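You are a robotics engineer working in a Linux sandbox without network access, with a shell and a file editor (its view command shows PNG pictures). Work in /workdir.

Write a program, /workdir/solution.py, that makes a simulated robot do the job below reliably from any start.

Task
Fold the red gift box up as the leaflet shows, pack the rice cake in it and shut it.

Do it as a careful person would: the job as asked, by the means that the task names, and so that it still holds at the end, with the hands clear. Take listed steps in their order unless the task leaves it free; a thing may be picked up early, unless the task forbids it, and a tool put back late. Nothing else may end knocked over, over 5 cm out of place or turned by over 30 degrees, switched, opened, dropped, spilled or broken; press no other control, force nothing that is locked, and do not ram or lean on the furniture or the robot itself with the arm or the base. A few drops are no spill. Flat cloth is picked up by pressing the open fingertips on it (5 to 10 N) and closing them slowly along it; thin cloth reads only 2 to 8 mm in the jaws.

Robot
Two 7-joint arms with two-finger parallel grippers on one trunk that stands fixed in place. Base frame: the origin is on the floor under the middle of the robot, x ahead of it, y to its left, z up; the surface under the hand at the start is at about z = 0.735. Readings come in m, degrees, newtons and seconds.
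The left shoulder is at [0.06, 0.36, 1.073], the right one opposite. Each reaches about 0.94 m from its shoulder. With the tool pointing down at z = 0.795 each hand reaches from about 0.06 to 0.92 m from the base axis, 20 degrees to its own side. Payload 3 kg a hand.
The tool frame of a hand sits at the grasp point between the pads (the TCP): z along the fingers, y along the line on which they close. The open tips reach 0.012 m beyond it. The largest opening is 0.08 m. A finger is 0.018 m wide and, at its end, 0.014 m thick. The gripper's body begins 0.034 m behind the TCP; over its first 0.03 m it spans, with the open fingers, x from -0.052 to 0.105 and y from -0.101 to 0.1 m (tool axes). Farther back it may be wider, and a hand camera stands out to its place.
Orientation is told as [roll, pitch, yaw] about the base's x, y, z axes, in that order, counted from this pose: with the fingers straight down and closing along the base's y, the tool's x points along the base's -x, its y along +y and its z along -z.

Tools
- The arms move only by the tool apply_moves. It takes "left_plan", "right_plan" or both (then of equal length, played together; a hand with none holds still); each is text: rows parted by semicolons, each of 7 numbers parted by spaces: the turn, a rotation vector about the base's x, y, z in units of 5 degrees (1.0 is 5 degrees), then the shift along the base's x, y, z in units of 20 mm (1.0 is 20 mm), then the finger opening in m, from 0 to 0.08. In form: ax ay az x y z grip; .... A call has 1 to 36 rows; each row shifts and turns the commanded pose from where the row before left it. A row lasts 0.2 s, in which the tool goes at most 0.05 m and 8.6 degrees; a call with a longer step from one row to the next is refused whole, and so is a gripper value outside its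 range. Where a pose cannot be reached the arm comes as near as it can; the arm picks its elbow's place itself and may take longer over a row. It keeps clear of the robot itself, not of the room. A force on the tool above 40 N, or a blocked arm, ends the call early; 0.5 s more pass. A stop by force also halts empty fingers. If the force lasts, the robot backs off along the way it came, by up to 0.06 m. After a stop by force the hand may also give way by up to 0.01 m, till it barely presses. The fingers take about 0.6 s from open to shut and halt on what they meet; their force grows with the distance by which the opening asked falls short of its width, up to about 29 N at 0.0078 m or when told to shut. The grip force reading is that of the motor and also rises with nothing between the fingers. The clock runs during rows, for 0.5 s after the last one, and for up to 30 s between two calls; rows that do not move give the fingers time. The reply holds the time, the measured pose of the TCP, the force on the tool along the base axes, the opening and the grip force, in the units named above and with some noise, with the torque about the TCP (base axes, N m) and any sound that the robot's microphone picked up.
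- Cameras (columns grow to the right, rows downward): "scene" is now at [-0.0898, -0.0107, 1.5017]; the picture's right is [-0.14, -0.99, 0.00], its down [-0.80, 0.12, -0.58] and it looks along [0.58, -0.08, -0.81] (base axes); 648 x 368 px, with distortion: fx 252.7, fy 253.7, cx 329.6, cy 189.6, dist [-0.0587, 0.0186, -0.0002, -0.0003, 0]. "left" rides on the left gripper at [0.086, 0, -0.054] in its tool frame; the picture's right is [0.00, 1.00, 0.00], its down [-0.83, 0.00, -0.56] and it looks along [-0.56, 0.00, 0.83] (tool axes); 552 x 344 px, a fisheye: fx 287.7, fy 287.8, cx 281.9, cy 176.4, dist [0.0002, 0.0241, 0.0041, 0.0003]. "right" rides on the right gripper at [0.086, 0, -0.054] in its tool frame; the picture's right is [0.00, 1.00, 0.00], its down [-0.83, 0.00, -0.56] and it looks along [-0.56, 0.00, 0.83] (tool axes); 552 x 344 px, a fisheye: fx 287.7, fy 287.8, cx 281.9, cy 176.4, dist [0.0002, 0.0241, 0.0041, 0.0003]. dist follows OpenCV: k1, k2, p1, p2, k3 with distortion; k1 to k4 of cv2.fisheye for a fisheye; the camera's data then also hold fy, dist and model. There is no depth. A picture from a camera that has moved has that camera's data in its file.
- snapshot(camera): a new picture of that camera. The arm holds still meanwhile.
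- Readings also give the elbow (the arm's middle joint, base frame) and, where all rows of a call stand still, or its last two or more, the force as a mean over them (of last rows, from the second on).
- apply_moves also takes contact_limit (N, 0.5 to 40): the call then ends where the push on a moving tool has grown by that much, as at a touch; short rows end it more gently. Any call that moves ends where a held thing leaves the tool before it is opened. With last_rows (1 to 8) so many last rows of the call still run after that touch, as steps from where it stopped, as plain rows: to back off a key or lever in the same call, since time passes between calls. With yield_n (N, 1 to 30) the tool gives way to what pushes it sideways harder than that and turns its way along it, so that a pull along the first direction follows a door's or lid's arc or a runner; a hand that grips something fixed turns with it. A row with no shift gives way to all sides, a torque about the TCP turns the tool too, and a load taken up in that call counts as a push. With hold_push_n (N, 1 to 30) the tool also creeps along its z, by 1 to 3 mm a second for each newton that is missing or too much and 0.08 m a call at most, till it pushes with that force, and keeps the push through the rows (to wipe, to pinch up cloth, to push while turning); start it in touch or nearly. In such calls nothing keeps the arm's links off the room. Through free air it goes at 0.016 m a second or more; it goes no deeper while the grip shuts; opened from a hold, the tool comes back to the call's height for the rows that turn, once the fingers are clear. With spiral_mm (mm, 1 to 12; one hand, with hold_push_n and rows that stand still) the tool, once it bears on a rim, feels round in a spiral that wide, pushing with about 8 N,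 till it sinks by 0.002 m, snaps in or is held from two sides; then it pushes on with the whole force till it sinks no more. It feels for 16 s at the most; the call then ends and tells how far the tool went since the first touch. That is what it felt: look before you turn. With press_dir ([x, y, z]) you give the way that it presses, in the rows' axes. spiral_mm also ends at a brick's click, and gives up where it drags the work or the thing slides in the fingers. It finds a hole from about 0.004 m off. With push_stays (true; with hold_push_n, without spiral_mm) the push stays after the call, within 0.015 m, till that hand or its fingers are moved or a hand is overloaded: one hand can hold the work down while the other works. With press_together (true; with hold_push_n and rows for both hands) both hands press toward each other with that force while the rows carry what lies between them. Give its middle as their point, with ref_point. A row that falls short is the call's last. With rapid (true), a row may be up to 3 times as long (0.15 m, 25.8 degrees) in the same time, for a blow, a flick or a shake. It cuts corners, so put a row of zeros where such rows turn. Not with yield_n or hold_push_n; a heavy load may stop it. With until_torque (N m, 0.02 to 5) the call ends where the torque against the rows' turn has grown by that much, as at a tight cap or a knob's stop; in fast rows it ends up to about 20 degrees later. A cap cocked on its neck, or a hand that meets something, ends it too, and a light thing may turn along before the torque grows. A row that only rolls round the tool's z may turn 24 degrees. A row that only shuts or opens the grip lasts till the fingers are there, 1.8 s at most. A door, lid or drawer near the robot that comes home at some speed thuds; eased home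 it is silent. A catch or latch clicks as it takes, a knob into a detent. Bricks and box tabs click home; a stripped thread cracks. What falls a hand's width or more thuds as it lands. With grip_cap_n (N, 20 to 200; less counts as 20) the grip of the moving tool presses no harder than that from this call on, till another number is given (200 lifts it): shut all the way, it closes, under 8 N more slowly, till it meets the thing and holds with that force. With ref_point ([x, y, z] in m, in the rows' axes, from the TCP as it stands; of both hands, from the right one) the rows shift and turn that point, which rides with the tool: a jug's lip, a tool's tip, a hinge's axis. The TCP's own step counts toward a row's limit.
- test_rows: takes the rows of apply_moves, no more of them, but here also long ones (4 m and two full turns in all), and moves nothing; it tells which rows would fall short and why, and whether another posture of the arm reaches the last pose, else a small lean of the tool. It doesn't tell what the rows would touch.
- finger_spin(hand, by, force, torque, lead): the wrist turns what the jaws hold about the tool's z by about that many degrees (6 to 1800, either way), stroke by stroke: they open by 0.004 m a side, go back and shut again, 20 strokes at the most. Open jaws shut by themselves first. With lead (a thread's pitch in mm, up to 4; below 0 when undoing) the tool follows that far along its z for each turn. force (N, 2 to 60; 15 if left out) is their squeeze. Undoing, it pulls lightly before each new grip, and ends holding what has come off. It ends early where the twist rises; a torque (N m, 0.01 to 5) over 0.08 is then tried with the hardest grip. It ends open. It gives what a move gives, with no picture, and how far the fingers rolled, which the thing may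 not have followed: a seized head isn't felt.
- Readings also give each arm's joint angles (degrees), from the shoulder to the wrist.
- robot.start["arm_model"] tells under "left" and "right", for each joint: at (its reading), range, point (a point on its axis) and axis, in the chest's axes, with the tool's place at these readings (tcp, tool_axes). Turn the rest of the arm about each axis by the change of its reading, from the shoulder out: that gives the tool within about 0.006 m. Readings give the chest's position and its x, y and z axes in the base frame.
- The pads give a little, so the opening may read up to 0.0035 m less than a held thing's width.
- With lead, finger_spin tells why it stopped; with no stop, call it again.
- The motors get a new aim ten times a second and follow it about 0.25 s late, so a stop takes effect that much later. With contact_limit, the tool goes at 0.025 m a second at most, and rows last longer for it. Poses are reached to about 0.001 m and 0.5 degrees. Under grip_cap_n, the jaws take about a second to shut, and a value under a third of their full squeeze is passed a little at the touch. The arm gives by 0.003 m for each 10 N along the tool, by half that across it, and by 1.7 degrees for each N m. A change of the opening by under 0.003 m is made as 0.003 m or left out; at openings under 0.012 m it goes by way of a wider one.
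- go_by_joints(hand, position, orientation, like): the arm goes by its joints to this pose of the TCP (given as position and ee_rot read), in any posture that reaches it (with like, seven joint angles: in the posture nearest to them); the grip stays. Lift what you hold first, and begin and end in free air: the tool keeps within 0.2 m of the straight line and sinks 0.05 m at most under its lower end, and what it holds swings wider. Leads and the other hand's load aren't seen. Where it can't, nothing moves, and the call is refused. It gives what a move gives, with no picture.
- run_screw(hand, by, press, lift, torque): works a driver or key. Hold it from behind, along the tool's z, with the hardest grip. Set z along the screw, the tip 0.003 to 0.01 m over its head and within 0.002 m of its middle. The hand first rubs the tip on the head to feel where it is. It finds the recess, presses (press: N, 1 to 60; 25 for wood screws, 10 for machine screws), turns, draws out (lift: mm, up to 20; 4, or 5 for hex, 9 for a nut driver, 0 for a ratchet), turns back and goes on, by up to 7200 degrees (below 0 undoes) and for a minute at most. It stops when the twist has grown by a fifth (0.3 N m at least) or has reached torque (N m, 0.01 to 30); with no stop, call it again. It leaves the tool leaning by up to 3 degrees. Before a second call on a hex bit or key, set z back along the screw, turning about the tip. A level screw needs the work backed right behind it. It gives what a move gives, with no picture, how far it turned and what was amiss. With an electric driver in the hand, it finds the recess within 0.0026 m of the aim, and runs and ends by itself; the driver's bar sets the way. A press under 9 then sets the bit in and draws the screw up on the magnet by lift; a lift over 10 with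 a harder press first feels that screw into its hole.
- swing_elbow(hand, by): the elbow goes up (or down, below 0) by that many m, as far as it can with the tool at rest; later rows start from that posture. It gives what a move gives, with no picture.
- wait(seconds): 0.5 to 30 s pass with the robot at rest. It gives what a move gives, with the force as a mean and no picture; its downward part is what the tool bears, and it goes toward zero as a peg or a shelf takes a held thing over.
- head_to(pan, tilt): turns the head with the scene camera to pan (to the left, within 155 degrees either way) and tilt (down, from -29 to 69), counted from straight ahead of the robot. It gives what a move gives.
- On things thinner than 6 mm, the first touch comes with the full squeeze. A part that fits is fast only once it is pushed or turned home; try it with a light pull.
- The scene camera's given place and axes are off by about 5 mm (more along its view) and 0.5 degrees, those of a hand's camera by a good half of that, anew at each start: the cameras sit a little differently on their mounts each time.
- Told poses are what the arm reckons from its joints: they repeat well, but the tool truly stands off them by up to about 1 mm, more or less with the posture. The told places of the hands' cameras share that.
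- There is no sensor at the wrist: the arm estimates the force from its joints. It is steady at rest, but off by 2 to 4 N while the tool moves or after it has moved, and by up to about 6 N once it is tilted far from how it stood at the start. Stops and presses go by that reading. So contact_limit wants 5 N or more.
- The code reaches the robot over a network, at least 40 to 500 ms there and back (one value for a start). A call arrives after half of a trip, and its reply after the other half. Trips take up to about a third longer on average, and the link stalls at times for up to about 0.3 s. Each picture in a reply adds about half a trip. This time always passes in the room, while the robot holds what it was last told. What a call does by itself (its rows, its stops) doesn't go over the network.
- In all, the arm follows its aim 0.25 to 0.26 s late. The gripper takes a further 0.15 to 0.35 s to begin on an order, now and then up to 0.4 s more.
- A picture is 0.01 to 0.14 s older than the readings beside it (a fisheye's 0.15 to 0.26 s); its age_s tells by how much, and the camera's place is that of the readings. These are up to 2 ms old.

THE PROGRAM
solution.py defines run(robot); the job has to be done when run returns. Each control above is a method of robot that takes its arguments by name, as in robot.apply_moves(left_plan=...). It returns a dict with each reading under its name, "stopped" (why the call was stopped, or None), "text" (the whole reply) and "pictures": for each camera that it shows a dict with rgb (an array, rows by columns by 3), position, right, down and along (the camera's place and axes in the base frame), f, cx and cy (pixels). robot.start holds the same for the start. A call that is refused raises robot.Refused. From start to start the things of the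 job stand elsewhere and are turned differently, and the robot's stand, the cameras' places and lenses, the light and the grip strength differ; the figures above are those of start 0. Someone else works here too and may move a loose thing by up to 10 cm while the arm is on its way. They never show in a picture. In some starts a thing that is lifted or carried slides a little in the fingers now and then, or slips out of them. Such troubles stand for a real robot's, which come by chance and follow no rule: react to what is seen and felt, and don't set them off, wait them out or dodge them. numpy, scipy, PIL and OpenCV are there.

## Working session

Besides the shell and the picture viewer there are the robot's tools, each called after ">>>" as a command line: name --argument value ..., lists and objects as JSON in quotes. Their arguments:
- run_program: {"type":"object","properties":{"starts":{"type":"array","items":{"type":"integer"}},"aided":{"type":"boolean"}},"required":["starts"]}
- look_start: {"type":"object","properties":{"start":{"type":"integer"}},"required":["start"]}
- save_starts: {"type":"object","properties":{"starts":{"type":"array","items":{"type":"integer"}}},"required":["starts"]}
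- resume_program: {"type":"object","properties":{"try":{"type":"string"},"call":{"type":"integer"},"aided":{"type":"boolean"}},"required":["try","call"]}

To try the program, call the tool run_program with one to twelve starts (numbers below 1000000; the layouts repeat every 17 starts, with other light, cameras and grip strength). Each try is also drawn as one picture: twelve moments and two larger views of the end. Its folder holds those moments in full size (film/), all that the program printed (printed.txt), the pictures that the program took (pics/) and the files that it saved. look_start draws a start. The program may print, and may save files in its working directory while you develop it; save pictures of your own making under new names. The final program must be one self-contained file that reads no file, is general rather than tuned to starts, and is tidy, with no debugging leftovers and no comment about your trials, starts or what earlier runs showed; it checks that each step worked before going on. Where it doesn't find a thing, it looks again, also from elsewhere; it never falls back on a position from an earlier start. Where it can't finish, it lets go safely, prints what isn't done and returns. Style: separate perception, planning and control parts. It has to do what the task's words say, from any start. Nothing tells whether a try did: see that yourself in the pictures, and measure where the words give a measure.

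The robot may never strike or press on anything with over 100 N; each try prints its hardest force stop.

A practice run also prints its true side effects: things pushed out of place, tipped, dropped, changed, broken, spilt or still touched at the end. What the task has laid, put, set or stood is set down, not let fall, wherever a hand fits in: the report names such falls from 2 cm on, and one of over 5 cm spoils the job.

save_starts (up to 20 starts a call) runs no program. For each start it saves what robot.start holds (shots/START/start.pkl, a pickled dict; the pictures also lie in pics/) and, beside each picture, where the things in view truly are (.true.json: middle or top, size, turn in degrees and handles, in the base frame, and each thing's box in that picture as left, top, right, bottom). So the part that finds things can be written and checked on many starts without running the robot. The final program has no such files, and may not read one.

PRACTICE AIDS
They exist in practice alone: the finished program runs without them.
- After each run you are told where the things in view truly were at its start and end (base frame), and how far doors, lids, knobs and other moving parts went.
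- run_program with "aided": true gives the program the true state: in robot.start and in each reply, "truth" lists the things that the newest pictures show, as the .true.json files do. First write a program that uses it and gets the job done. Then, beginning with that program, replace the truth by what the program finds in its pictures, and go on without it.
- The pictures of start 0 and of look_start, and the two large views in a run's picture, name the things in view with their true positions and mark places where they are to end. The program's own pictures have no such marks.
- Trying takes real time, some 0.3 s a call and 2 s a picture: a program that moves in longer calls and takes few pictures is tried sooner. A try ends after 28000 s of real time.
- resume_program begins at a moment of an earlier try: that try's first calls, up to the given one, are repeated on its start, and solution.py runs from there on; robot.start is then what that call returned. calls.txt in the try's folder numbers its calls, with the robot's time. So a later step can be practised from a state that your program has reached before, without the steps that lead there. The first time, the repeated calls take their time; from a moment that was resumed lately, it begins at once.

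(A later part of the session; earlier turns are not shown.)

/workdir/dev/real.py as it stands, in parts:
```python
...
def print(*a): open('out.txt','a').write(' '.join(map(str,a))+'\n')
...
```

```bash
cd /workdir; cat dev/model.py dev/off.py dev/x.py dev/lg.py
```

```text
"""Rough offline model (own measurements) of the blank and two floating hands, with the robot's call interface."""
import numpy as np, mujoco, pickle, json, cv2, copy
from scipy.spatial.transform import Rotation as Rot
from scipy.spatial import ConvexHull
import sys; sys.path.insert(0,'/workdir/dev')
from kin import Arm
R0=np.diag([-1.,1,-1])
def V(a): return ' '.join('%.6f'%v for v in np.ravel(a))
def prism(poly,z0,z1): return [(x,y,z) for x,y in poly for z in (z0,z1)]
def rectp(u0,u1,v0,v1): return [(u0,v0),(u1,v0),(u1,v1),(u0,v1)]
def panels():
    P={'floor':(None,None,None,rectp(-46.5,46.5,-98.3,98.3),0)}
    P['F']=('floor',(-46.5,0),(0,1),rectp(-105,-46.5,-95,95),190)
    P['B']=('floor',(46.5,0),(0,-1),rectp(46.5,105.3,-95,95),190)
    P['Lid']=('B',(105.3,0),(0,-1),rectp(105.3,195.1,-87,87),174)
    t=[(195.1,82),(225,82),(234,80),(241,75),(245.5,67),(247,59)]
    P['T']=('Lid',(195.1,0),(0,-1),t+[(u,-v) for u,v in t],164)
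    for n,s in (('l',1),('r',-1)):
        ear=[(49.5,95),(49.5,132),(52.5,135),(86.5,135),(102.8,111),(102.8,95)]
        P[n+'fe']=('F',(-76,95*s),(s,0),[(-u,v*s) for u,v in ear],55)
        P[n+'be']=('B',(76,95*s),(s,0),[(u,v*s) for u,v in ear],55)
        P[n+'w']=('Lid',(150,87*s),(s,0),[(u,v*s) for u,v in [(108,87),(110,99),(116,110),(125,120),(136,128),(148,134),(170,134),(187,87)]],79)
        P[n+'o']=('floor',(0,98.3*s),(s,0),[(u,v*s) for u,v in [(-46,98.3),(46,98.3),(47.3,157.4),(-47.3,157.4)]],93)
        P[n+'t']=(n+'o',(0,157.4*s),(s,0),rectp(-45.5,45.5,157.4*s,164.2*s),86)
        P[n+'i']=(n+'t',(0,164.2*s),(s,0),[(u,v*s) for u,v in [(-43,164.2),(43,164.2),(40.5,221.5),(-40.5,221.5)]],86)
    return P
LONG={'F':'front wall','B':'back wall','Lid':'lid','T':'tuck flap'}
for n,w in (('l','left'),('r','right')):
    LONG.update({n+'fe':w+' front ear',n+'be':w+' back ear',n+'w':w+' lid wing',n+'o':w+' outer wall',n+'t':w+' wall top',n+'i':w+' inner wall'})
def cyl(r,z0,z1,n=12): return [(r*np.cos(a),r*np.sin(a),z) for a in np.arange(n)*2*np.pi/n for z in (z0,z1)]
def boxv(x,y,z): return [(a,b,c) for a in x for b in y for c in z]
HAND={'body':boxv((-17,17),(-97,97),(-34,))+boxv((-20,20),(-101,101),(-39,))+boxv((-21,21),(-97,97),(-95,))+cyl(32,-93,-107),
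      'black':boxv((-52,-28),(-17,17),(-48,-88)),
      'cam':[(96+a*0.83-c*0.56*0,b,-60+c) for a,b,c in boxv((-12,12),(-11,11),(-13,15))],
      'stalk':boxv((25,),(-4.5,4.5),(-86,-95))+boxv((88,),(-4.5,4.5),(-60,-69)),
      'l7':cyl(44,-107,-250)}
def finger(s):
    tip=[(x,y*s,z) for x,z in [(-9,-6),(9,-6),(-9,8.5),(9,8.5),(-8,11),(8,11),(-5.5,12.2),(5.5,12.2)] for y in (1.2,14 if z<9 else 13)]
    sh=boxv((-9,9),(7*s,14*s),(-3.5,))+boxv((-10.5,10.5),(11*s,24.5*s),(-21,))+boxv((-10.5,10.5),(11*s,25.5*s),(-34,))
    return {'tip':tip,'shank':sh,'pad':boxv((-8.5,8.5),(0,6*s),(-6,11.6))}
class Refused(Exception): pass
class Model:
    Refused=Refused
    def __init__(s,start=0,mu=0.45,my=1.5,seed=0,noise=0.0,arms=True,imp="0.95 0.99",heavy=3,ref=0.005,muf=float(__import__('os').environ.get('MUF',1.0))):
        s.rng=np.random.default_rng(seed); s.noise=noise; s.use_arms=arms
        D=pickle.load(open('/workdir/shots/%d/start.pkl'%start,'rb')); th={}
        for c in ('scene','left','right'):
            for t in json.load(open('/workdir/shots/%d/pics/000_%s.true.json'%(start,c)))['things']: th[t['name']]=t
        b=th['red gift box']; s.O=np.array([*b['centre'][:2],0.744]); s.yaw=b['yaw']+90; ck=th['rice cake']
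        s.P=P=panels(); s.mesh={}
        def mesh(n,v): s.mesh[n]=np.array(v,float)/1000; return n
        def body(n):
            par,piv,ax,poly,w=P[n]; o=np.array(piv if piv else (0,0),float); po=np.array(P[par][1] if par and P[par][1] else (0,0),float)
            mesh(n,prism(np.array(poly)-o,-1.4,1.4))
            if par: x='<body gravcomp="GC" name="%s" pos="%s 0"><joint name="%s" axis="%s 0" range="-140 140" armature="2e-6" damping="%g" frictionloss="%g"/>'%(n,V((o-po)/1000),n,V(ax),w*2e-5,w*my*1e-3*0.06)
            else: x='<body gravcomp="GC" name="floor" pos="%s" euler="0 0 %g"><freejoint/>'%(V(s.O+[0,0,0.0014]),s.yaw)
            x+='<geom name="%s" type="mesh" mesh="%s" density="DENS" contype="1" conaffinity="7" friction="MUC 0.003 0.0001"/>'%(n,n)
            return x+''.join(body(k) for k in P if P[k][0]==n)+'</body>'
        X=body('floor'); act=''; eq=''
        for h in ('left','right'):
            c=h[0].upper()
            X+='<body name="%s" gravcomp="1"><inertial pos="0 0 0" mass="2" diaginertia=".02 .02 .02"/>'%h
            for i,a in enumerate(np.eye(3)):
                X+='<joint name="%s%d" type="slide" axis="%s" damping="130"/>'%(c,i,V(a)); act+='<position joint="%s%d" kp="3000"/>'%(c,i)
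            for i,a in enumerate(np.eye(3)[::-1]):
                X+='<joint name="%s%d" axis="%s" damping="1.6"/>'%(c,i+3,V(a)); act+='<position joint="%s%d" kp="34"/>'%(c,i+3)
            X+='<body name="%stool" quat="0 0 1 0" gravcomp="1">'%c
            for k,v in HAND.items(): X+='<geom name="%s" type="mesh" mesh="%s" mass="0.001" contype="2" conaffinity="4"/>'%(c+k,mesh(c+k,v))
            for sg,nm in ((1,'+'),(-1,'-')):
                X+='<body name="%sf%s" gravcomp="1"><joint name="%sf%s" type="slide" axis="0 %d 0" range="0 0.04" damping="40" armature="0.2"/>'%(c,nm,c,nm,sg)
                for k,v in finger(sg).items(): X+='<geom name="%s" type="mesh" mesh="%s" mass="0.01" contype="2" conaffinity="4" condim="4" friction="%g 0.003 0.0001"/>'%(c+k+nm,mesh(c+k+nm,v),muf)
                X+='</body>'
            X+='</body></body>'; act+='<position joint="%sf+" kp="15000" forcerange="-64 64"/>'%c; eq+='<joint joint1="%sf+" joint2="%sf-" solref="0.004 1" solimp="0.99 0.999 0.001"/>'%(c,c)
        st={'board':boxv((-125,495),(-275,275),(-9,0)),'table':boxv((-165,560),(-700,600),(-40,-9)),'leaf':boxv((267,271),(-210,210),(0,))+boxv((458,462),(-210,210),(265,))}
        X+='<body name="env" pos="%s" euler="0 0 %g">'%(V(s.O),s.yaw)+''.join('<geom name="%s" type="mesh" mesh="%s" contype="5" conaffinity="0" priority="1"/>'%(k,mesh(k,v)) for k,v in st.items())+'</body>'
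        cake=[(x,23*k*np.cos(a),20.5*k*np.sin(a)) for x,k in ((-71,.55),(-62,1),(62,1),(71,.55)) for a in (np.arange(12)+.5)*np.pi/6]
        X+='<body name="cake" pos="%s" euler="0 0 %g"><freejoint/><geom name="cake" type="mesh" mesh="%s" mass="0.28" contype="1" conaffinity="1"/><geom name="core" type="mesh" mesh="%s" mass="0.001" contype="4" conaffinity="0"/></body>'%(V(np.array(ck['centre'])+[0,0,.002]),ck['yaw'],mesh('cake',cake),mesh('core',boxv((-70,70),(-18.5,18.5),(-9,9))+boxv((-70,70),(-8,8),(-19,19))))
        xml='<mujoco><option timestep="0.002" integrator="implicitfast" cone="elliptic" impratio="10"/><default><geom friction="%g 0.003 0.0001" solref="0.004 1" solimp="%s 0.001"/><joint solreflimit="0.004 1" solreffriction="0.004 1" solimpfriction="0.99 0.999 0.001"/></default><asset>%s</asset><worldbody>%s</worldbody><equality>%s</equality><actuator>%s</actuator></mujoco>'%(mu,imp,''.join('<mesh name="%s" vertex="%s"/>'%(k,V(v)) for k,v in s.mesh.items()),X,eq,act)
        xml=xml.replace('MUC',__import__('os').environ.get('MUC','0.6')).replace('GC',str(1-1/heavy)).replace('DENS',str(165*heavy)).replace('0.0001" solref="0.004 1"','0.0001" solref="%g 1"'%ref)
        import re
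        for k,v in s.mesh.items():
            if k in('floor','F','B','Lid','lo','ro','lt','rt','board','table') or 'pad' in k:
                xml=xml.replace('type="mesh" mesh="%s"'%k,'type="box" pos="%s" size="%s"'%(V((v.max(0)+v.min(0))/2),V(np.ptp(v,axis=0)/2)))
        s.m=m=mujoco.MjModel.from_xml_string(xml); s.d=d=mujoco.MjData(m)
        s.names=[k for k in P if k!='floor']; s.jid=np.array([m.joint(k).id for k in s.names]); s.qa=m.jnt_qposadr[s.jid]
        s.My=np.array([P[k][4] for k in s.names])*my*1e-3; s.mx=np.zeros(len(s.names)); s.mn=s.mx.copy(); s.creep=s.mx.copy(); s.latched=set()
        s.cmd={}; s.gap={}; s.arm={}; s.q={}; s.off={}; s.aim={}
        for i,h in enumerate(('left','right')):
            s.cmd[h]=(np.array(D[h+'_position']),Rot.from_euler('xyz',D[h+'_ee_rot'],degrees=True).as_matrix()); s.gap[h]=0.08; s.off[h]=np.zeros(3)
            c=s.coords(h,*s.cmd[h],np.zeros(6)); a=m.jnt_qposadr[m.joint(h[0].upper()+'0').id]; d.qpos[a:a+6]=c; d.qpos[a+6:a+8]=0.04
            d.ctrl[7*i:7*i+7]=[*c,0.04]; s.arm[h]=Arm(h); s.q[h]=np.radians(D[h+'_joint angles'])
        s.gn=[m.geom(i).name for i in range(m.ngeom)]; s.log={}; s.frames=[]; s.heard=[]; s.notes=[]
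        s.tris={k:(v,ConvexHull(v).simplices) for k,v in s.mesh.items()}
        s.advance(0.5); s.start=s.reply(None); s.start['arm_model']=D['arm_model']; s.start['chest position']=D['chest position']; s.start['chest axes']=D['chest axes']
    def coords(s,h,p,R,prev):
        e=Rot.from_matrix(R).as_euler('ZYX'); e[0]+=np.round((prev[3]-e[0])/2/np.pi)*2*np.pi
        return np.r_[p+s.off[h],e]
    def creases(s,dt):
        th=np.degrees(s.d.qpos[s.qa]); s.mx=np.maximum(s.mx,np.abs(th)); r=s.creep
        r=np.where(th>11,np.maximum(r,np.minimum(0.55*(th-11),71)),r); r=np.where(th<-11,np.minimum(r,0.55*(th+11)),r)
        r=np.where(r>0,np.minimum(r,th+21),np.maximum(r,np.minimum(th-21,0))); s.creep=r; rest=r.copy()
        d0=np.maximum(11,0.5*(0.45*s.mx+6)); dl=np.abs(th-r)+1e-3
        k=s.My*np.tanh(dl/d0)/np.radians(dl)
        for n in 'lr':
            ix=[s.names.index(n+c) for c in 'oti']
            if n not in s.latched and abs(th[ix[0]]-90)<10 and th[ix[1]]+th[ix[2]]>177: s.latched.add(n); s.heard.append('click')
            if n in s.latched: rest[ix]=90; k[ix]=3
        for w in 'FB':
            j=s.m.joint(w); s.m.dof_frictionloss[j.dofadr[0]]=(0.017+0.02*len(s.latched)); a=th[s.names.index(w)]
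            if s.latched and a>70: rest[s.names.index(w)]=87; k[s.names.index(w)]=1.5*len(s.latched)
            lock=any(th[s.names.index(n+'o')]>85 and th[s.names.index(n+'t')]>70 for n in 'lr')
            s.m.jnt_range[j.id,0]=np.radians(78 if lock and a>75.5 else -140)
        s.m.qpos_spring[s.qa]=np.radians(rest); s.m.jnt_stiffness[s.jid]=k
    def force(s,h):
        i=0 if h=='left' else 7; a=s.m.jnt_qposadr[s.m.joint(h[0].upper()+'0').id]; v=s.m.jnt_dofadr[s.m.joint(h[0].upper()+'0').id]
        return s.d.qfrc_constraint[v:v+3].copy()
    def advance(s,t,path=None,limit=None):
        d=s.d; f6=np.zeros(6); n=int(round(t/0.02)); f0={h:s.force(h) for h in s.cmd}
        for j in range(n):
            if path:
                for i,h in enumerate(('left','right')):
                    if h in path:
                        a,b,g=path[h]; d.ctrl[7*i:7*i+6]=a+(b-a)*(j+1)/n; s.gap[h]=g
            for i,h in enumerate(('left','right')):
                g=s.gap[h]/2 if s.gap[h]>0 else -0.005; d.ctrl[7*i+6]+=np.clip(g-d.ctrl[7*i+6],-0.0013,0.0013)
            s.creases(0.02); mujoco.mj_step(s.m,d,10)
            tot={}
            for k in range(d.ncon):
                a,b=sorted((s.gn[d.contact.geom1[k]].replace('pad','tip'),s.gn[d.contact.geom2[k]].replace('pad','tip')))
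                if 'board' in (a,b) and (a in s.P or b in s.P or 'cake' in (a,b)) or (a,b)==('cake','table'): continue
                mujoco.mj_contactForce(s.m,d,k,f6); tot[a+'/'+b]=tot.get(a+'/'+b,0)+f6[0]
            for k,v in tot.items(): s.log[k]=max(s.log.get(k,0),v)
            for h in s.cmd:
                f=s.force(h)
                if path and np.linalg.norm(f)>40 and np.linalg.norm(f0[h])<=40: return 'force on the tool passed its limit (%s hand)'%h
                if path and limit and h in path and np.linalg.norm(f-f0[h])>limit: return 'contact (%s hand)'%h
    def pose(s,h):
        b=s.d.body(h); return b.xpos-s.off[h],b.xmat.reshape(3,3).copy()
    def capsules(s,h):
        p,R,P,A=s.arm[h].fk(s.q[h]); w=P[4]; top=p-R[:,2]*0.207
        return [(P[0],P[2],.07),(P[2],P[3],.07),(P[3],P[3]+(w-P[3])*.45,.065),(P[3]+(w-P[3])*.45+A[5]*.05,w+A[5]*.07,.045),(w-A[5]*.0,w+A[5]*.08,.052),(w,top,.052),(top-R[:,2]*.01,p-R[:,2]*.14,.046)]
    def track(s):
        for h in s.cmd:
            if not s.use_arms: continue
            a=s.arm[h]; p,R=s.cmd[h]; q=s.q[h]
            q,e=a.ik(p,R@R0,q,30); s.q[h]=q
            if e>1e-3: s.log['!reach'+h[0]]=max(s.log.get('!reach'+h[0],0),e*1000)
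            mg=np.degrees(np.minimum(q-a.rng[:,0],a.rng[:,1]-q))
            if mg.min()<3: s.log['!q%d%s'%(mg.argmin()+1,h[0])]=1
        G=[[s.m.geom(c+k).id for k in ['body','black','cam','l7','shank+','shank-']] for c in 'LR']
        if np.linalg.norm(s.cmd['left'][0]-s.cmd['right'][0])<0.45:
            dist,i,j=min((mujoco.mj_geomDistance(s.m,s.d,i,j,0.03,None),i,j) for i in G[0] for j in G[1])
            if dist<0.012 and dist!=0: k='!'+s.gn[i]+'/'+s.gn[j]; s.log[k]=min(s.log.get(k,99),dist*1000)
        if s.use_arms:
            t=np.linspace(0,1,7)[:,None]; S=[]
            for h in s.cmd:
                C=s.capsules(h); S.append((np.vstack([a+(b-a)*t for a,b,r in C]),np.repeat([r for a,b,r in C],7)))
            dist=(np.linalg.norm(S[0][0][:,None]-S[1][0][None],axis=2)-S[0][1][:,None]-S[1][1][None]).min()
            if dist<0.015: s.log['!arms']=min(s.log.get('!arms',99),dist*1000)
            B=Rot.from_euler('z',s.yaw,degrees=True).as_matrix()
            for h,(pts,r) in zip('lr',S):
                L=(pts-s.O)@B; e=np.clip((L[:,0]-.267)*.585+L[:,2]*.811,0,.327)
                dd=np.sqrt((L[:,0]-.267-e*.585)**2+(L[:,2]-e*.811)**2+np.clip(np.abs(L[:,1])-.21,0,None)**2)-r
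                if dd.min()<0.012: s.log['!leaf'+h]=min(s.log.get('!leaf'+h,99),dd.min()*1000)
    def apply_moves(s,left_plan=None,right_plan=None,contact_limit=None,**kw):
        s.log={}; s.heard=[]; rows={h:[np.array(r.split(),float) for r in p.split(';')] for h,p in (('left',left_plan),('right',right_plan)) if p}
        n=len(next(iter(rows.values()))); assert n<=36 and all(len(r)==n for r in rows.values()); stop=None; k3=3 if kw.get('rapid') else 1
        for h in rows:
            for r in rows[h]:
                if np.linalg.norm(r[:3])*5>8.6*k3 or np.linalg.norm(r[3:6])*20>50*k3 or not 0<=r[6]<=0.08: raise Refused('step too long %s'%r)
        for k in range(n):
            path={}; T=0.2
            for h in rows:
                r=rows[h][k]; i=0 if h=='left' else 7; p,R=s.cmd[h]
                s.cmd[h]=(p+r[3:6]*.02,Rot.from_rotvec(r[:3]*5,degrees=True).as_matrix()@R)
                if s.noise: w=min(1,np.linalg.norm(r[3:6])*20/60); s.off[h]=s.off[h]*np.sqrt(1-w)+np.sqrt(w)*s.rng.normal(0,s.noise/1000,3)
                path[h]=(s.d.ctrl[i:i+6].copy(),s.coords(h,*s.cmd[h],s.d.ctrl[i:i+6]),r[6])
                if contact_limit: T=max(T,np.linalg.norm(r[3:6])*.02/.025)
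            if all(np.abs(rows[h][k][:6]).max()<1e-6 for h in rows): T=max([T]+[abs(rows[h][k][6]-s.gap[h])/.13+.1 for h in rows])
            stop=s.advance(T,path,contact_limit)
            if stop:
                stop='stopped in row %d: %s'%(k+1,stop)
                for h in rows:
                    i=0 if h=='left' else 7; s.cmd[h]=s.pose(h); s.d.ctrl[i:i+6]=s.coords(h,*s.cmd[h],s.d.ctrl[i:i+6])
                break
            s.track()
            if s.film: s.frames.append(s.shapes())
        s.advance(0.3); s.d.time+=0.5
        return s.reply(stop)
    film=False
    def go_by_joints(s,hand,position,orientation,like):
        s.log={}; a=s.arm[hand]; q0=s.q[hand]; i=0 if hand=='left' else 7
        q1,e=a.ik(np.array(position),Rot.from_euler('xyz',orientation,degrees=True).as_matrix()@R0,np.radians(like))
        if e>1e-3: raise Refused('no posture')
        for w in np.linspace(0,1,13)[1:]:
            q=q0+w*(q1-q0); p,R,_,_=a.fk(q); s.cmd[hand]=(p,R@R0); s.q[hand]=q
            s.advance(0.2,{hand:(s.d.ctrl[i:i+6].copy(),s.coords(hand,*s.cmd[hand],s.d.ctrl[i:i+6]),s.gap[hand])}); s.track()
        s.advance(0.3); s.d.time+=0.6; s.log['HOP'+hand[0]]=1
        return s.reply(None)
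    def swing_elbow(s,hand,by):
        s.log={}; a=s.arm[hand]; q=s.q[hand]; p,R=s.cmd[hand]; z0=a.fk(q)[2][3,2]
        for _ in range(300):
            pp,RR,P,A=a.fk(q); J=np.vstack([np.cross(A,pp-P).T,A.T]); n=np.linalg.svd(J)[2][-1]; dz=(np.cross(A[:3],P[3]-P[:3])[:,2]*n[:3]).sum(); need=z0+by-P[3,2]
            if abs(need)<1e-3: break
            q=a.ik(p,R@R0,q+n*np.clip(need/dz,-.03,.03))[0]
        s.q[hand]=q; s.track(); s.advance(0.1); s.d.time+=1.4; s.log['HS'+hand[0]]=1
        return s.reply(None)
    def wait(s,seconds): s.log={}; s.advance(seconds); return s.reply(None)
    def snapshot(s,camera): s.log={}; s.d.time+=0.1; r=s.reply(None); r['pictures']={camera:{'rgb':np.zeros((4,4,3),np.uint8)}}; return r
    def head_to(s,**k): s.d.time+=1; return s.reply(None)
    def reply(s,stop):
        r={'stopped':stop,'time_s':s.d.time,'pictures':{}}
        for i,h in enumerate(('left','right')):
            p,R=s.pose(h); a=s.m.jnt_qposadr[s.m.joint(h[0].upper()+'f+').id]
            r.update({h+'_position':p.tolist(),h+'_ee_rot':Rot.from_matrix(R).as_euler('xyz',degrees=True).tolist(),h+'_force':s.force(h).tolist(),h+'_finger_gap':float(s.d.qpos[a:a+2].sum()),h+'_grip_force':abs(s.d.actuator_force[7*i+6])/2,h+'_joint angles':np.degrees(s.q[h]).tolist()})
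        T=[]
        for b,n,o in (('floor','red gift box',-90),('cake','rice cake',0)):
            M=s.d.body(b).xmat.reshape(3,3); T.append({'name':n,'centre':s.d.body(b).xpos.tolist(),'yaw':np.degrees(np.arctan2(M[1,0],M[0,0]))+o,'tilt':round(np.degrees(np.arccos(min(1,M[2,2]))))})
        r['truth']=T+[{'name':'red gift box '+LONG[k],'now':np.degrees(s.d.qpos[a])} for k,a in zip(s.names,s.qa)]
        r['text']='model: '+' '.join('%s=%.0f'%kv for kv in sorted(s.log.items()) if kv[1]>0.3 or kv[0][0]=='!')+(' heard: a click' if s.heard else '')
        return r
    def shapes(s):
        out=[]
        for k,(v,tr) in s.tris.items():
            b=s.d.body(s.m.geom(k).bodyid[0]); out.append((k,v@b.xmat.reshape(3,3).T+b.xpos,tr))
        return out
    def view(s,shapes,az,el,c=(0,0,.06),W=420,H=330,scale=800):
        a,e=np.radians([az+s.yaw,el]); f=np.array([np.cos(a)*np.cos(e),np.sin(a)*np.cos(e),-np.sin(e)]); r=np.array([np.sin(a),-np.cos(a),0]); dn=np.cross(f,r)
        C=s.d.body('floor').xpos+Rot.from_euler('z',s.yaw,degrees=True).apply(c); im=np.full((H,W,3),235,np.uint8); zb=np.full((H,W),9.,np.float32); idb=np.zeros((H,W),np.int16)
        for gi,(k,v,tr) in enumerate(shapes):
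            col=(60,60,220) if k in s.P else (60,170,60) if k=='cake' else (140,190,220) if k=='board' else (90,110,150) if k=='table' else (240,240,240) if k=='leaf' else (70,70,70) if k[1:4] in('pad','tip','bla','cam','sta') else (240,200,170) if k[0]=='L' else (170,230,240)
            if k[1:] in('fe','be','w','i') or k=='T': col=(110,120,250)
            q=(v-C)@np.array([r,dn,f]).T; px=q[:,:2]*scale+[W/2,H/2]
            for t in tr:
                n=np.cross(q[t[1]]-q[t[0]],q[t[2]]-q[t[0]]); n/=np.linalg.norm(n)+1e-15
                if n@(q[t[0]]-q.mean(0))<0: n=-n
                if n[2]>-0.01: continue
                x0,y0=np.clip(np.floor(px[t].min(0)).astype(int),0,[W,H]); x1,y1=np.clip(np.ceil(px[t].max(0)).astype(int)+1,0,[W,H])
                if x1<=x0 or y1<=y0: continue
                mk=np.zeros((y1-y0,x1-x0),np.uint8); cv2.fillConvexPoly(mk,np.round((px[t]-[x0,y0])*16).astype(np.int32),1,shift=4)
                z=q[t[0],2]-(n[0]*(np.arange(x0,x1)[None]-px[t[0],0])+n[1]*(np.arange(y0,y1)[:,None]-px[t[0],1]))/scale/n[2]; z=np.clip(z,q[t,2].min(),q[t,2].max())
                mk=(mk>0)&(z<zb[y0:y1,x0:x1]); zb[y0:y1,x0:x1][mk]=z[mk]; idb[y0:y1,x0:x1][mk]=gi+1
                im[y0:y1,x0:x1][mk]=np.array(col)*(0.55+0.45*abs(n@[.3,.6,.74]))
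        im[1:,1:][(idb[1:,1:]!=idb[:-1,1:])|(idb[1:,1:]!=idb[1:,:-1])]=30
        return im
    def state(s): return copy.deepcopy({k:getattr(s,k) for k in('d','mx','mn','creep','latched','cmd','gap','q','off')})
    def restore(s,st):
        for k,v in copy.deepcopy(st).items(): setattr(s,k,v)
import sys,time,pickle,os; sys.path.insert(0,'/workdir/dev')
from model import Model,LONG
import numpy as np
np.set_printoptions(precision=0,suppress=True,linewidth=200)
for f in sorted(os.listdir('/workdir/src')):
    if f.endswith('.py'): exec(compile(open('/workdir/src/'+f).read(),f,'exec'))
SH={'red gift box '+v:k for k,v in LONG.items()}
def truth_frame(reply):
    b=[t for t in reply['truth'] if t['name']=='red gift box'][0]
    return Frame((b['centre'][0]*1000,b['centre'][1]*1000,744),b['yaw']+90)
def angles(reply): return {SH[t['name']]:t['now'] for t in reply['truth'] if t['name'] in SH}
class T:
    def __init__(s,start,verbose=True,**kw):
        s.r=Model(start,**kw); s.a=Arms(s.r); s.f0=s.f=truth_frame(s.a.reply); s.pics=[]; s.verbose=verbose; s.start=start; s.flags={}; s.tot={}; s.errs=''
        def wrap(am):
            def w(**k):
                r=am(**k)
                for k,v in s.r.log.items(): s.acc[k]=(min if k[0]=='!' and 'reach' not in k else max)(s.acc.get(k,v),v)
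                return r
            return w
        s.r.apply_moves=wrap(s.r.apply_moves); s.r.go_by_joints=wrap(s.r.go_by_joints); s.r.swing_elbow=wrap(s.r.swing_elbow); s.acc={}
    def now(s,f): return s.a.aimed(f)
    def angles(s): return angles(s.a.reply)
    def cake(s): return [t for t in s.a.reply['truth'] if t['name']=='rice cake'][0]
    def loc(s): s.f=truth_frame(s.a.reply)
    def do(s,plan,*args,side=1,film=None,views=((90,8),(35,35)),each=False,**kw):
        f=s.f.mirrored(side); beats=plan(s.now(f),*args) if 'now' in plan.__code__.co_varnames[:1] else plan(*args)
        cuts=list(range(len(beats)+1)) if each is True else [0,*(each or []),len(beats)]
        for i,j in zip(cuts,cuts[1:]):
            bs=beats[i:j]
            was=s.acc; A0=angles(s.a.reply); s.acc={}; s.r.film=bool(film); s.r.frames=[]; err=''
            try: s.a.play(f,bs,**{**kw,'later':beats[j:]+list(kw.get('later',[]))})
            except Trouble as e: err=' TROUBLE '+str(e)
            g=truth_frame(s.a.reply); A=angles(s.a.reply); s.errs+=' STOP'*bool(err); s.tot={k:max(s.tot.get(k,0),s.acc.get(k,0)) for k in {*s.tot,*s.acc}}
            s.flags[plan.__name__+str(side)]=' '.join('%s=%.0f'%kv for kv in sorted(s.acc.items()) if kv[0][0] in '!H')+err
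            if s.verbose: print('%s%s t=%.0f d%s y%.1f t%d | %s | %s%s'%(plan.__name__,'.%d'%i if each else '',s.a.reply['time_s'],s.f.from_base(g.origin)[:2],g.yaw-s.f.yaw,s.a.reply['truth'][0]['tilt'],' '.join('%s=%.0f'%kv for kv in A.items() if abs(kv[1]-A0[kv[0]])>1.5),' '.join('%s=%.0f'%kv for kv in sorted(s.acc.items()) if kv[0][0] in '!H' or kv[1]>0.5 and (re.search('[LR](tip|sha|bod|bla|cam|sta|l7)|cake',kv[0]) or kv[1]>6) and not(kv[0] in was and abs(was[kv[0]]-kv[1])<5 and kv[1]>1)),err))
            if film and s.r.frames:
                F=s.r.frames
                for k in (np.linspace(0,len(F)-1,film+1)[1:] if isinstance(film,int) else [min(k,len(F)-1) for k in film]):
                    im=np.vstack([s.r.view(F[int(k)],*v,W=330,H=260,scale=750) for v in views]); cv2.putText(im,'%s %d'%(plan.__name__[:12],k),(2,12),0,0.45,(0,0,0)); s.pics.append(im)
    def sheet(s,n=5,name='a'):
        P=s.pics+[s.pics[0]*0]*(-len(s.pics)%n); cv2.imwrite('/workdir/dev/%s.png'%name,np.vstack([np.hstack(P[i:i+n]) for i in range(0,len(P),n)])); s.pics=[]
    def save(s,n): pickle.dump((s.r.state(),s.a.aim,s.a.reply,s.f.origin,s.f.yaw),open('/tmp/st_%s_%d.pkl'%(n,s.start),'wb'))
    def load(s,n):
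        st,s.a.aim,s.a.reply,o,y=pickle.load(open('/tmp/st_%s_%d.pkl'%(n,s.start),'rb')); s.r.restore(st); s.f=Frame(o,y)
    def snap(s,*c): pass
    def mu(s,m):
        for i,n in enumerate(s.r.gn):
            if n[1:4] in('tip','pad','sha'): s.r.m.geom_friction[i,0]=m
    def sweep(s,state,fn,keys,errs=((0,0),(3,0),(-3,0),(0,3),(0,-3)),mus=(0.6,1.5),watch=''):
        out=[]
        for m in mus:
            line=[]
            for e in errs:
                s.load(state); s.mu(m); f0=s.f; s.f=s.f.moved(*e); v=s.verbose; s.verbose=False; s.tot={}; s.errs=''; fn(); s.verbose=v
                g=truth_frame(s.a.reply); A=angles(s.a.reply)
                big=max([(v,k) for k,v in s.tot.items() if k[0]!='!' and re.search(watch,k)] or [(0,'')])
                line.append('%s d%s t%d %s=%.0f%s'%(','.join('%.0f'%A[k] for k in keys.split()),f0.from_base(g.origin)[:2],s.a.reply['truth'][0]['tilt'],big[1],big[0],s.errs))
            print('  mu',m,' | '.join(line))
import re
exec(open('/workdir/dev/r11.py').read())
def script(t): t.load('wings'); part5(t,film=1); part6(t,film=1); t.pics=t.pics[:5]+t.pics[6:9]+t.pics[10:12]; t.sheet(5)
import json,sys,numpy as np
run=sys.argv[1]; h=sys.argv[2]; c=h[0]
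for l in open(run+'/log.jsonl'):
    r=json.loads(l)
    if r['n'] in map(int,sys.argv[3:]):
        T={t['name']:t for t in r.get('truth',[])}
        A=[T.get('red gift box %s %s'%(h,k),{}).get('now',np.nan) for k in('outer wall','wall top','inner wall')]
        a=np.radians(np.cumsum(A)); off=-(59.1*np.cos(a[0])+6.8*np.cos(a[1])+60.3*np.cos(a[2])); z=1.4+59.1*np.sin(a[0])+6.8*np.sin(a[1])+60.3*np.sin(a[2])
        print(r['n'],A,'tab off %.2f z %.2f'%(off,z),'gap %.2f grip %.1f'%(r[h+'_finger_gap']*1000,r[h+'_grip_force']),'tipz %.1f'%(r[h+'_position'][2]*1000-744-12.2),r[h+'_force'],r[h+'_ft_torque'],r[h+'_ee_rot'],'tilt',T['red gift box']['tilt'],T['red gift box']['centre'][2],'click' in r['text'])
```

```bash
cd /workdir; grep -h -o '"stopped": "[^"]*"' runs/*/log.jsonl | sed 's/[0-9]\+/N/g' | sort | uniq -c | sort -rn | head -20; python3 - <<'E'
import json,glob,re,collections
C=collections.Counter(); ex={}
for f in glob.glob('/workdir/runs/03*/log.jsonl'):
    for l in open(f):
        r=json.loads(l)
        for t in r['text'].split('\n'):
            k=re.sub(r'-?[0-9.]+','N',t)[:90]
            if not k.startswith(('left_','right_','chest','head','time_s')): C[k]+=1; ex[k]=t
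for k,n in C.most_common(40): print(n,ex[k][:330])
E
cat runs/034_start8/out.txt | cut -c1-200 | tail -50
```

```text
     18 "stopped": "stopped in row N (right hand): the force on the tool passed its limit at N N (the readings are from after the stop); the commanded pose is now the measured one"
      6 "stopped": "stopped in row N (left hand): the held thing left the tool; the commanded pose is now the measured one"
      6 "stopped": "stopped in row N (left hand): the force on the tool passed its limit at N N (the readings are from after the stop); the commanded pose is now the measured one"
      2 "stopped": "stopped in row N (right hand): the held thing left the tool; the commanded pose is now the measured one"
      2 "stopped": "stopped in row N (right hand): the force on the tool changed by as much as was asked; the commanded pose now lies on the row's line, as far along as the tool got"
      1 "stopped": "stopped in row N (left hand): the force on the tool changed by as much as was asked; the commanded pose now lies on the row's line, as far along as the tool got"
276 left joints allow a turn about the tool's z of: [0.0, -120.0]
270 taken
253 right joints allow a turn about the tool's z of: [140.0, -260.0]
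6 stopped in row 2 (left hand): the held thing left the tool; the commanded pose is now the measured one
5 heard: click
4 stops so far: 1, the hardest at 40 N
3 left hand out of reach, approached as far as the arm can: row 6 (row 6: joint 6, 7 at its end (1 is at the shoulder); short by 0.02 m and 5.0 degrees)
2 stopped in row 8 (right hand): the force on the tool passed its limit at 40 N (the readings are from after the stop); the commanded pose is now the measured one
2 stopped in row 15 (left hand): the force on the tool passed its limit at 44 N (the readings are from after the stop); the commanded pose is now the measured one
1 the right forearm leant on something, up to 10 N
1 right hand out of reach, approached as far as the arm can: row 1
1 left hand out of reach, approached as far as the arm can: row 1
1 right hand out of reach, approached as far as the arm can: row 24 (row 24: the arm would meet the other arm; short by 0.007 m and 0.0 degrees)
1 left hand out of reach, approached as far as the arm can: row 5 (row 5: the arm would meet the other arm; short by 0.023 m and 0.0 degrees)
17 fold_back_wall.5 t=49 d[-9. -2.] y-2 t0 | F=63 B=61 | l[-5.  3. 18.] g46 r[-1. -0.  0.] g76 
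19 take_front_wall.2 t=54 d[1. 1.] y0 t0 | F=62 B=60 | l[-2.  2.  1.] g3 r[-1.  1. -1.] g76 
20 carry.0 t=55 d[ 64. -31.] y0 t0 | F=62 B=58 | l[-2. -0.  2.] g3 r[-0.  1. -1.] g76 
23 fold_ear.5 t=62 d[0. 0.] y0 t0 | F=62 B=51 rbe=70 | l[-1.  1.  2.] g3 r[ 1.  0. -0.] g40 
27 fold_ear.5 t=73 d[0. 0.] y0 t0 | F=62 B=52 rfe=70 | l[-0.  1.  3.] g3 r[1. 0. 0.] g40 HOP HOP right hand out of reach, approached as far as the arm can: row 1
30 raise_side.6 t=83 d[1. 1.] y0 t0 | F=62 B=52 ro=45 | l[-1.  1.  1.] g3 r[2. 1. 0.] g44 HOP
34 take_lid.2 t=92 d[-1. -0.] y0 t0 | F=62 B=54 | l[-0.  1.  2.] g3 r[ 2. -2.  2.] g3 HOP
35 let_go_front.1 t=95 d[ 0. -1.] y0 t0 | F=62 B=55 | l[-1.  1. -0.] g40 r[ 2. -2.  2.] g3 
40 fold_ear.5 t=105 d[0. 0.] y0 t0 | F=58 B=55 lfe=67 | l[ 1.  1. -0.] g40 r[ 2. -1.  2.] g3 HOP
41 fold_ear.5 t=111 d[-1. -0.] y0 t0 | F=58 B=55 lbe=80 | l[1. 1. 2.] g40 r[ 2. -2.  2.] g3 
42 set_gap.0 t=113 d[-1. -0.] y0 t0 | F=58 B=55 | l[0. 1. 2.] g40 r[ 1. -2.  2.] g30 
45 retake_lid.1 t=115 d[0. 0.] y0 t0 | F=58 B=55 | l[0. 1. 2.] g40 r[ 1. -1.  2.] g3 
48 raise_side.6 t=125 d[0. 0.] y0 t0 | F=58 B=55 lo=46 | l[1. 1. 0.] g44 r[ 3. -2.  2.] g3 HOP
49 swing_lid.0 t=127 d[-4.  1.] y0 t1 | F=58 B=80 Lid=4 | l[1. 2. 1.] g44 r[4. 1. 1.] g3 
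53 bar_side.4 t=135 d[12. -1.] y-2 t0 | F=86 B=87 Lid=-0 lfe=90 lbe=90 lo=90 lt=19 li=13 | l[-6.  3.  5.] g0 r[ 7. -3.  2.] g3 
54 bar_side.5 t=136 d[12.  0.] y-2 t0 | F=85 B=88 lt=47 ro=19 | l[-4.  1.  8.] g0 r[ 6. -1.  0.] g3 
55 bar_side.7 t=138 d[14.  0.] y-2 t0 | F=86 B=88 lt=91 li=1 ro=17 | l[-3. 10. 16.] g0 r[ 7. -3.  0.] g3 
58 let_go_lid.1 t=142 d[ 0. -1.] y0 t0 | F=86 B=83 | l[-1.  5. 14.] g0 r[ 3. -0.  1.] g40 
60 roll_side.0 t=146 d[ 0. -2.] y0 t0 | F=86 B=83 ro=21 | l[-1.  3. 14.] g0 r[2. 1. 1.] g64 
61 roll_side.1 t=148 d[3. 5.] y1 t0 | F=84 B=83 rfe=87 rbe=87 ro=77 rt=15 ri=7 | l[-2.  3. 14.] g0 r[ 2. -1.  0.] g64 
62 roll_side.2 t=150 d[4. 5.] y1 t0 | F=84 B=83 rfe=90 rbe=90 ro=90 rt=83 ri=13 | l[-1.  3. 13.] g0 r[2. 0. 2.] g64 
63 roll_side.4 t=152 d[4. 5.] y1 t0 | F=84 B=83 rt=92 ri=54 | l[-1.  4. 15.] g0 r[-0.  2.  1.] g48 
64 latch_side.4 t=156 d[ 4. -0.] y1 t0 | F=87 B=86 lo=87 lt=98 rt=88 ri=93 | l[ 0.  2. 13.] g0 r[ 0. -1. -1.] g10 heard: click
66 leave_side.1 t=160 d[ 4. -0.] y1 t0 | F=88 B=86 | l[-0.  1. 13.] g0 r[ 2.  1. -0.] g30 HOP
69 take_lid.2 t=167 d[ 4. -0.] y1 t0 | F=88 B=86 Lid=-7 | l[-0.  0. 13.] g0 r[0. 1. 2.] g3 
70 lift_bar.1 t=170 d[ 1. -1.] y0 t6 | F=88 B=87 Lid=-2 lfe=83 lo=47 lt=58 | l[-0.  0.  0.] g0 r[ 2. -1.  1.] g3 
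73 roll_side.2 t=177 d[2. 0.] y1 t4 | F=88 B=87 Lid=-4 lfe=89 lo=87 lt=96 li=8 | l[-1.  2.  2.] g64 r[ 2. -0.  1.] g3 
74 roll_side.4 t=179 d[6. 1.] y1 t0 | F=88 B=87 Lid=-8 lt=98 li=42 | l[-0. -0.  1.] g48 r[2. 0. 2.] g3 
75 latch_side.4 t=183 d[ 7. -0.] y0 t0 | F=88 B=87 lo=90 lt=72 li=108 | l[-1.  3.  1.] g9 r[ 3. -2.  3.] g3 
79 set_gap.0 t=185 d[0. 0.] y1 t0 | F=88 B=88 | l[1. 2. 2.] g9 r[ 3. -3.  3.] g3 
81 set_lid.0 t=189 d[ 1. -1.] y1 t1 | F=88 B=83 Lid=-52 | l[0. 1. 4.] g9 r[ 1. -5.  4.] g3 HOP
82 set_lid.1 t=191 d[ 1. -1.] y1 t0 | F=88 B=84 Lid=-27 | l[2. 1. 4.] g9 r[-0. -1.  5.] g3 
83 leave_side.1 t=193 d[ 2. -1.] y1 t6 | F=89 B=89 lt=81 li=98 | l[ 0. -0.  1.] g30 r[ 2. -0.  7.] g3 heard: click
86 take_cake.5 t=202 d[ 410. -152.] y66 t7 | F=89 B=89 | l[-0.  1. -2.] g37 r[1. 2. 6.] g3 
88 lay_cake.2 t=208 d[3. 0.] y0 t0 | F=88 B=87 Lid=-31 | l[ 4.  4. 15.] g36 r[-1. -1.  7.] g3 
89 lay_cake.3 t=210 d[0. 0.] y0 t0 | F=86 B=87 | l[ 3. -0.  6.] g51 r[-2. -0.  7.] g3 
90 lay_cake.4 t=211 d[1. 0.] y0 t3 | F=89 B=88 Lid=-28 | l[0. 1. 1.] g52 r[ 0. -1.  6.] g3 
93 stop_in_front.2 t=214 d[0. 0.] y0 t3 | F=89 B=88 | l[-1.  2.  2.] g0 r[ 1. -1.  6.] g3 
95 set_lid.0 t=217 d[5. 2.] y-2 t1 | F=89 B=91 Lid=-1 | l[0. 2. 2.] g0 r[ 4. -0.  0.] g3 HOP
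96 set_lid.1 t=219 d[6. 1.] y-1 t2 | F=89 B=91 Lid=22 | l[-0.  3.  2.] g0 r[3. 1. 0.] g3 
97 set_lid.2 t=220 d[7. 1.] y-1 t0 | F=89 B=91 Lid=1 | l[-1.  2.  2.] g0 r[ 2.  0. -0.] g3 
102 fold_wing.5 t=232 d[1. 1.] y-1 t1 | F=89 B=91 | l[1. 3. 2.] g60 r[ 2. -0. -0.] g3 HOP
103 fold_tuck.3 t=238 d[-4. -1.] y1 t0 | F=89 B=90 T=131 rw=2 | l[-1.  3.  6.] g76 r[ 2. -0. -3.] g3 
104 fold_tuck.4 t=239 d[-3. -0.] y1 t0 | F=89 B=90 T=103 | l[-1. -0.  3.] g76 r[ 2.  0. -2.] g3 
107 let_go_lid.1 t=241 d[0. 0.] y-1 t0 | F=89 B=90 Lid=2 lw=77 | l[-1.  1.  2.] g76 r[4. 1. 1.] g40 
110 fold_wing.5 t=254 d[14. 30.] y-27 t0 | F=89 B=90 Lid=10 T=93 | l[1. 1. 2.] g76 r[ 3. -0.  1.] g60 HOP
113 lower_lid.0 t=257 d[ 7. 25.] y-6 t0 | F=89 B=91 Lid=17 | l[ 1. -0.  2.] g76 r[3. 1. 1.] g60 
115 lower_lid.0 t=259 d[ 7. 25.] y-6 t0 | F=89 B=91 Lid=21 T=98 lw=81 | l[1. 0. 2.] g76 r[3. 1. 1.] g60 
117 lower_lid.0 t=261 d[ 7. 25.] y-6 t0 | F=89 B=91 Lid=9 T=74 lw=77 | l[1. 2. 2.] g76 r[3. 1. 1.] g60 
119 lower_lid.0 t=263 d[ 7. 25.] y-6 t0 | F=89 B=91 Lid=18 T=71 lw=79 | l[ 0.  2. 10.] g76 r[3. 1. 1.] g60 
```

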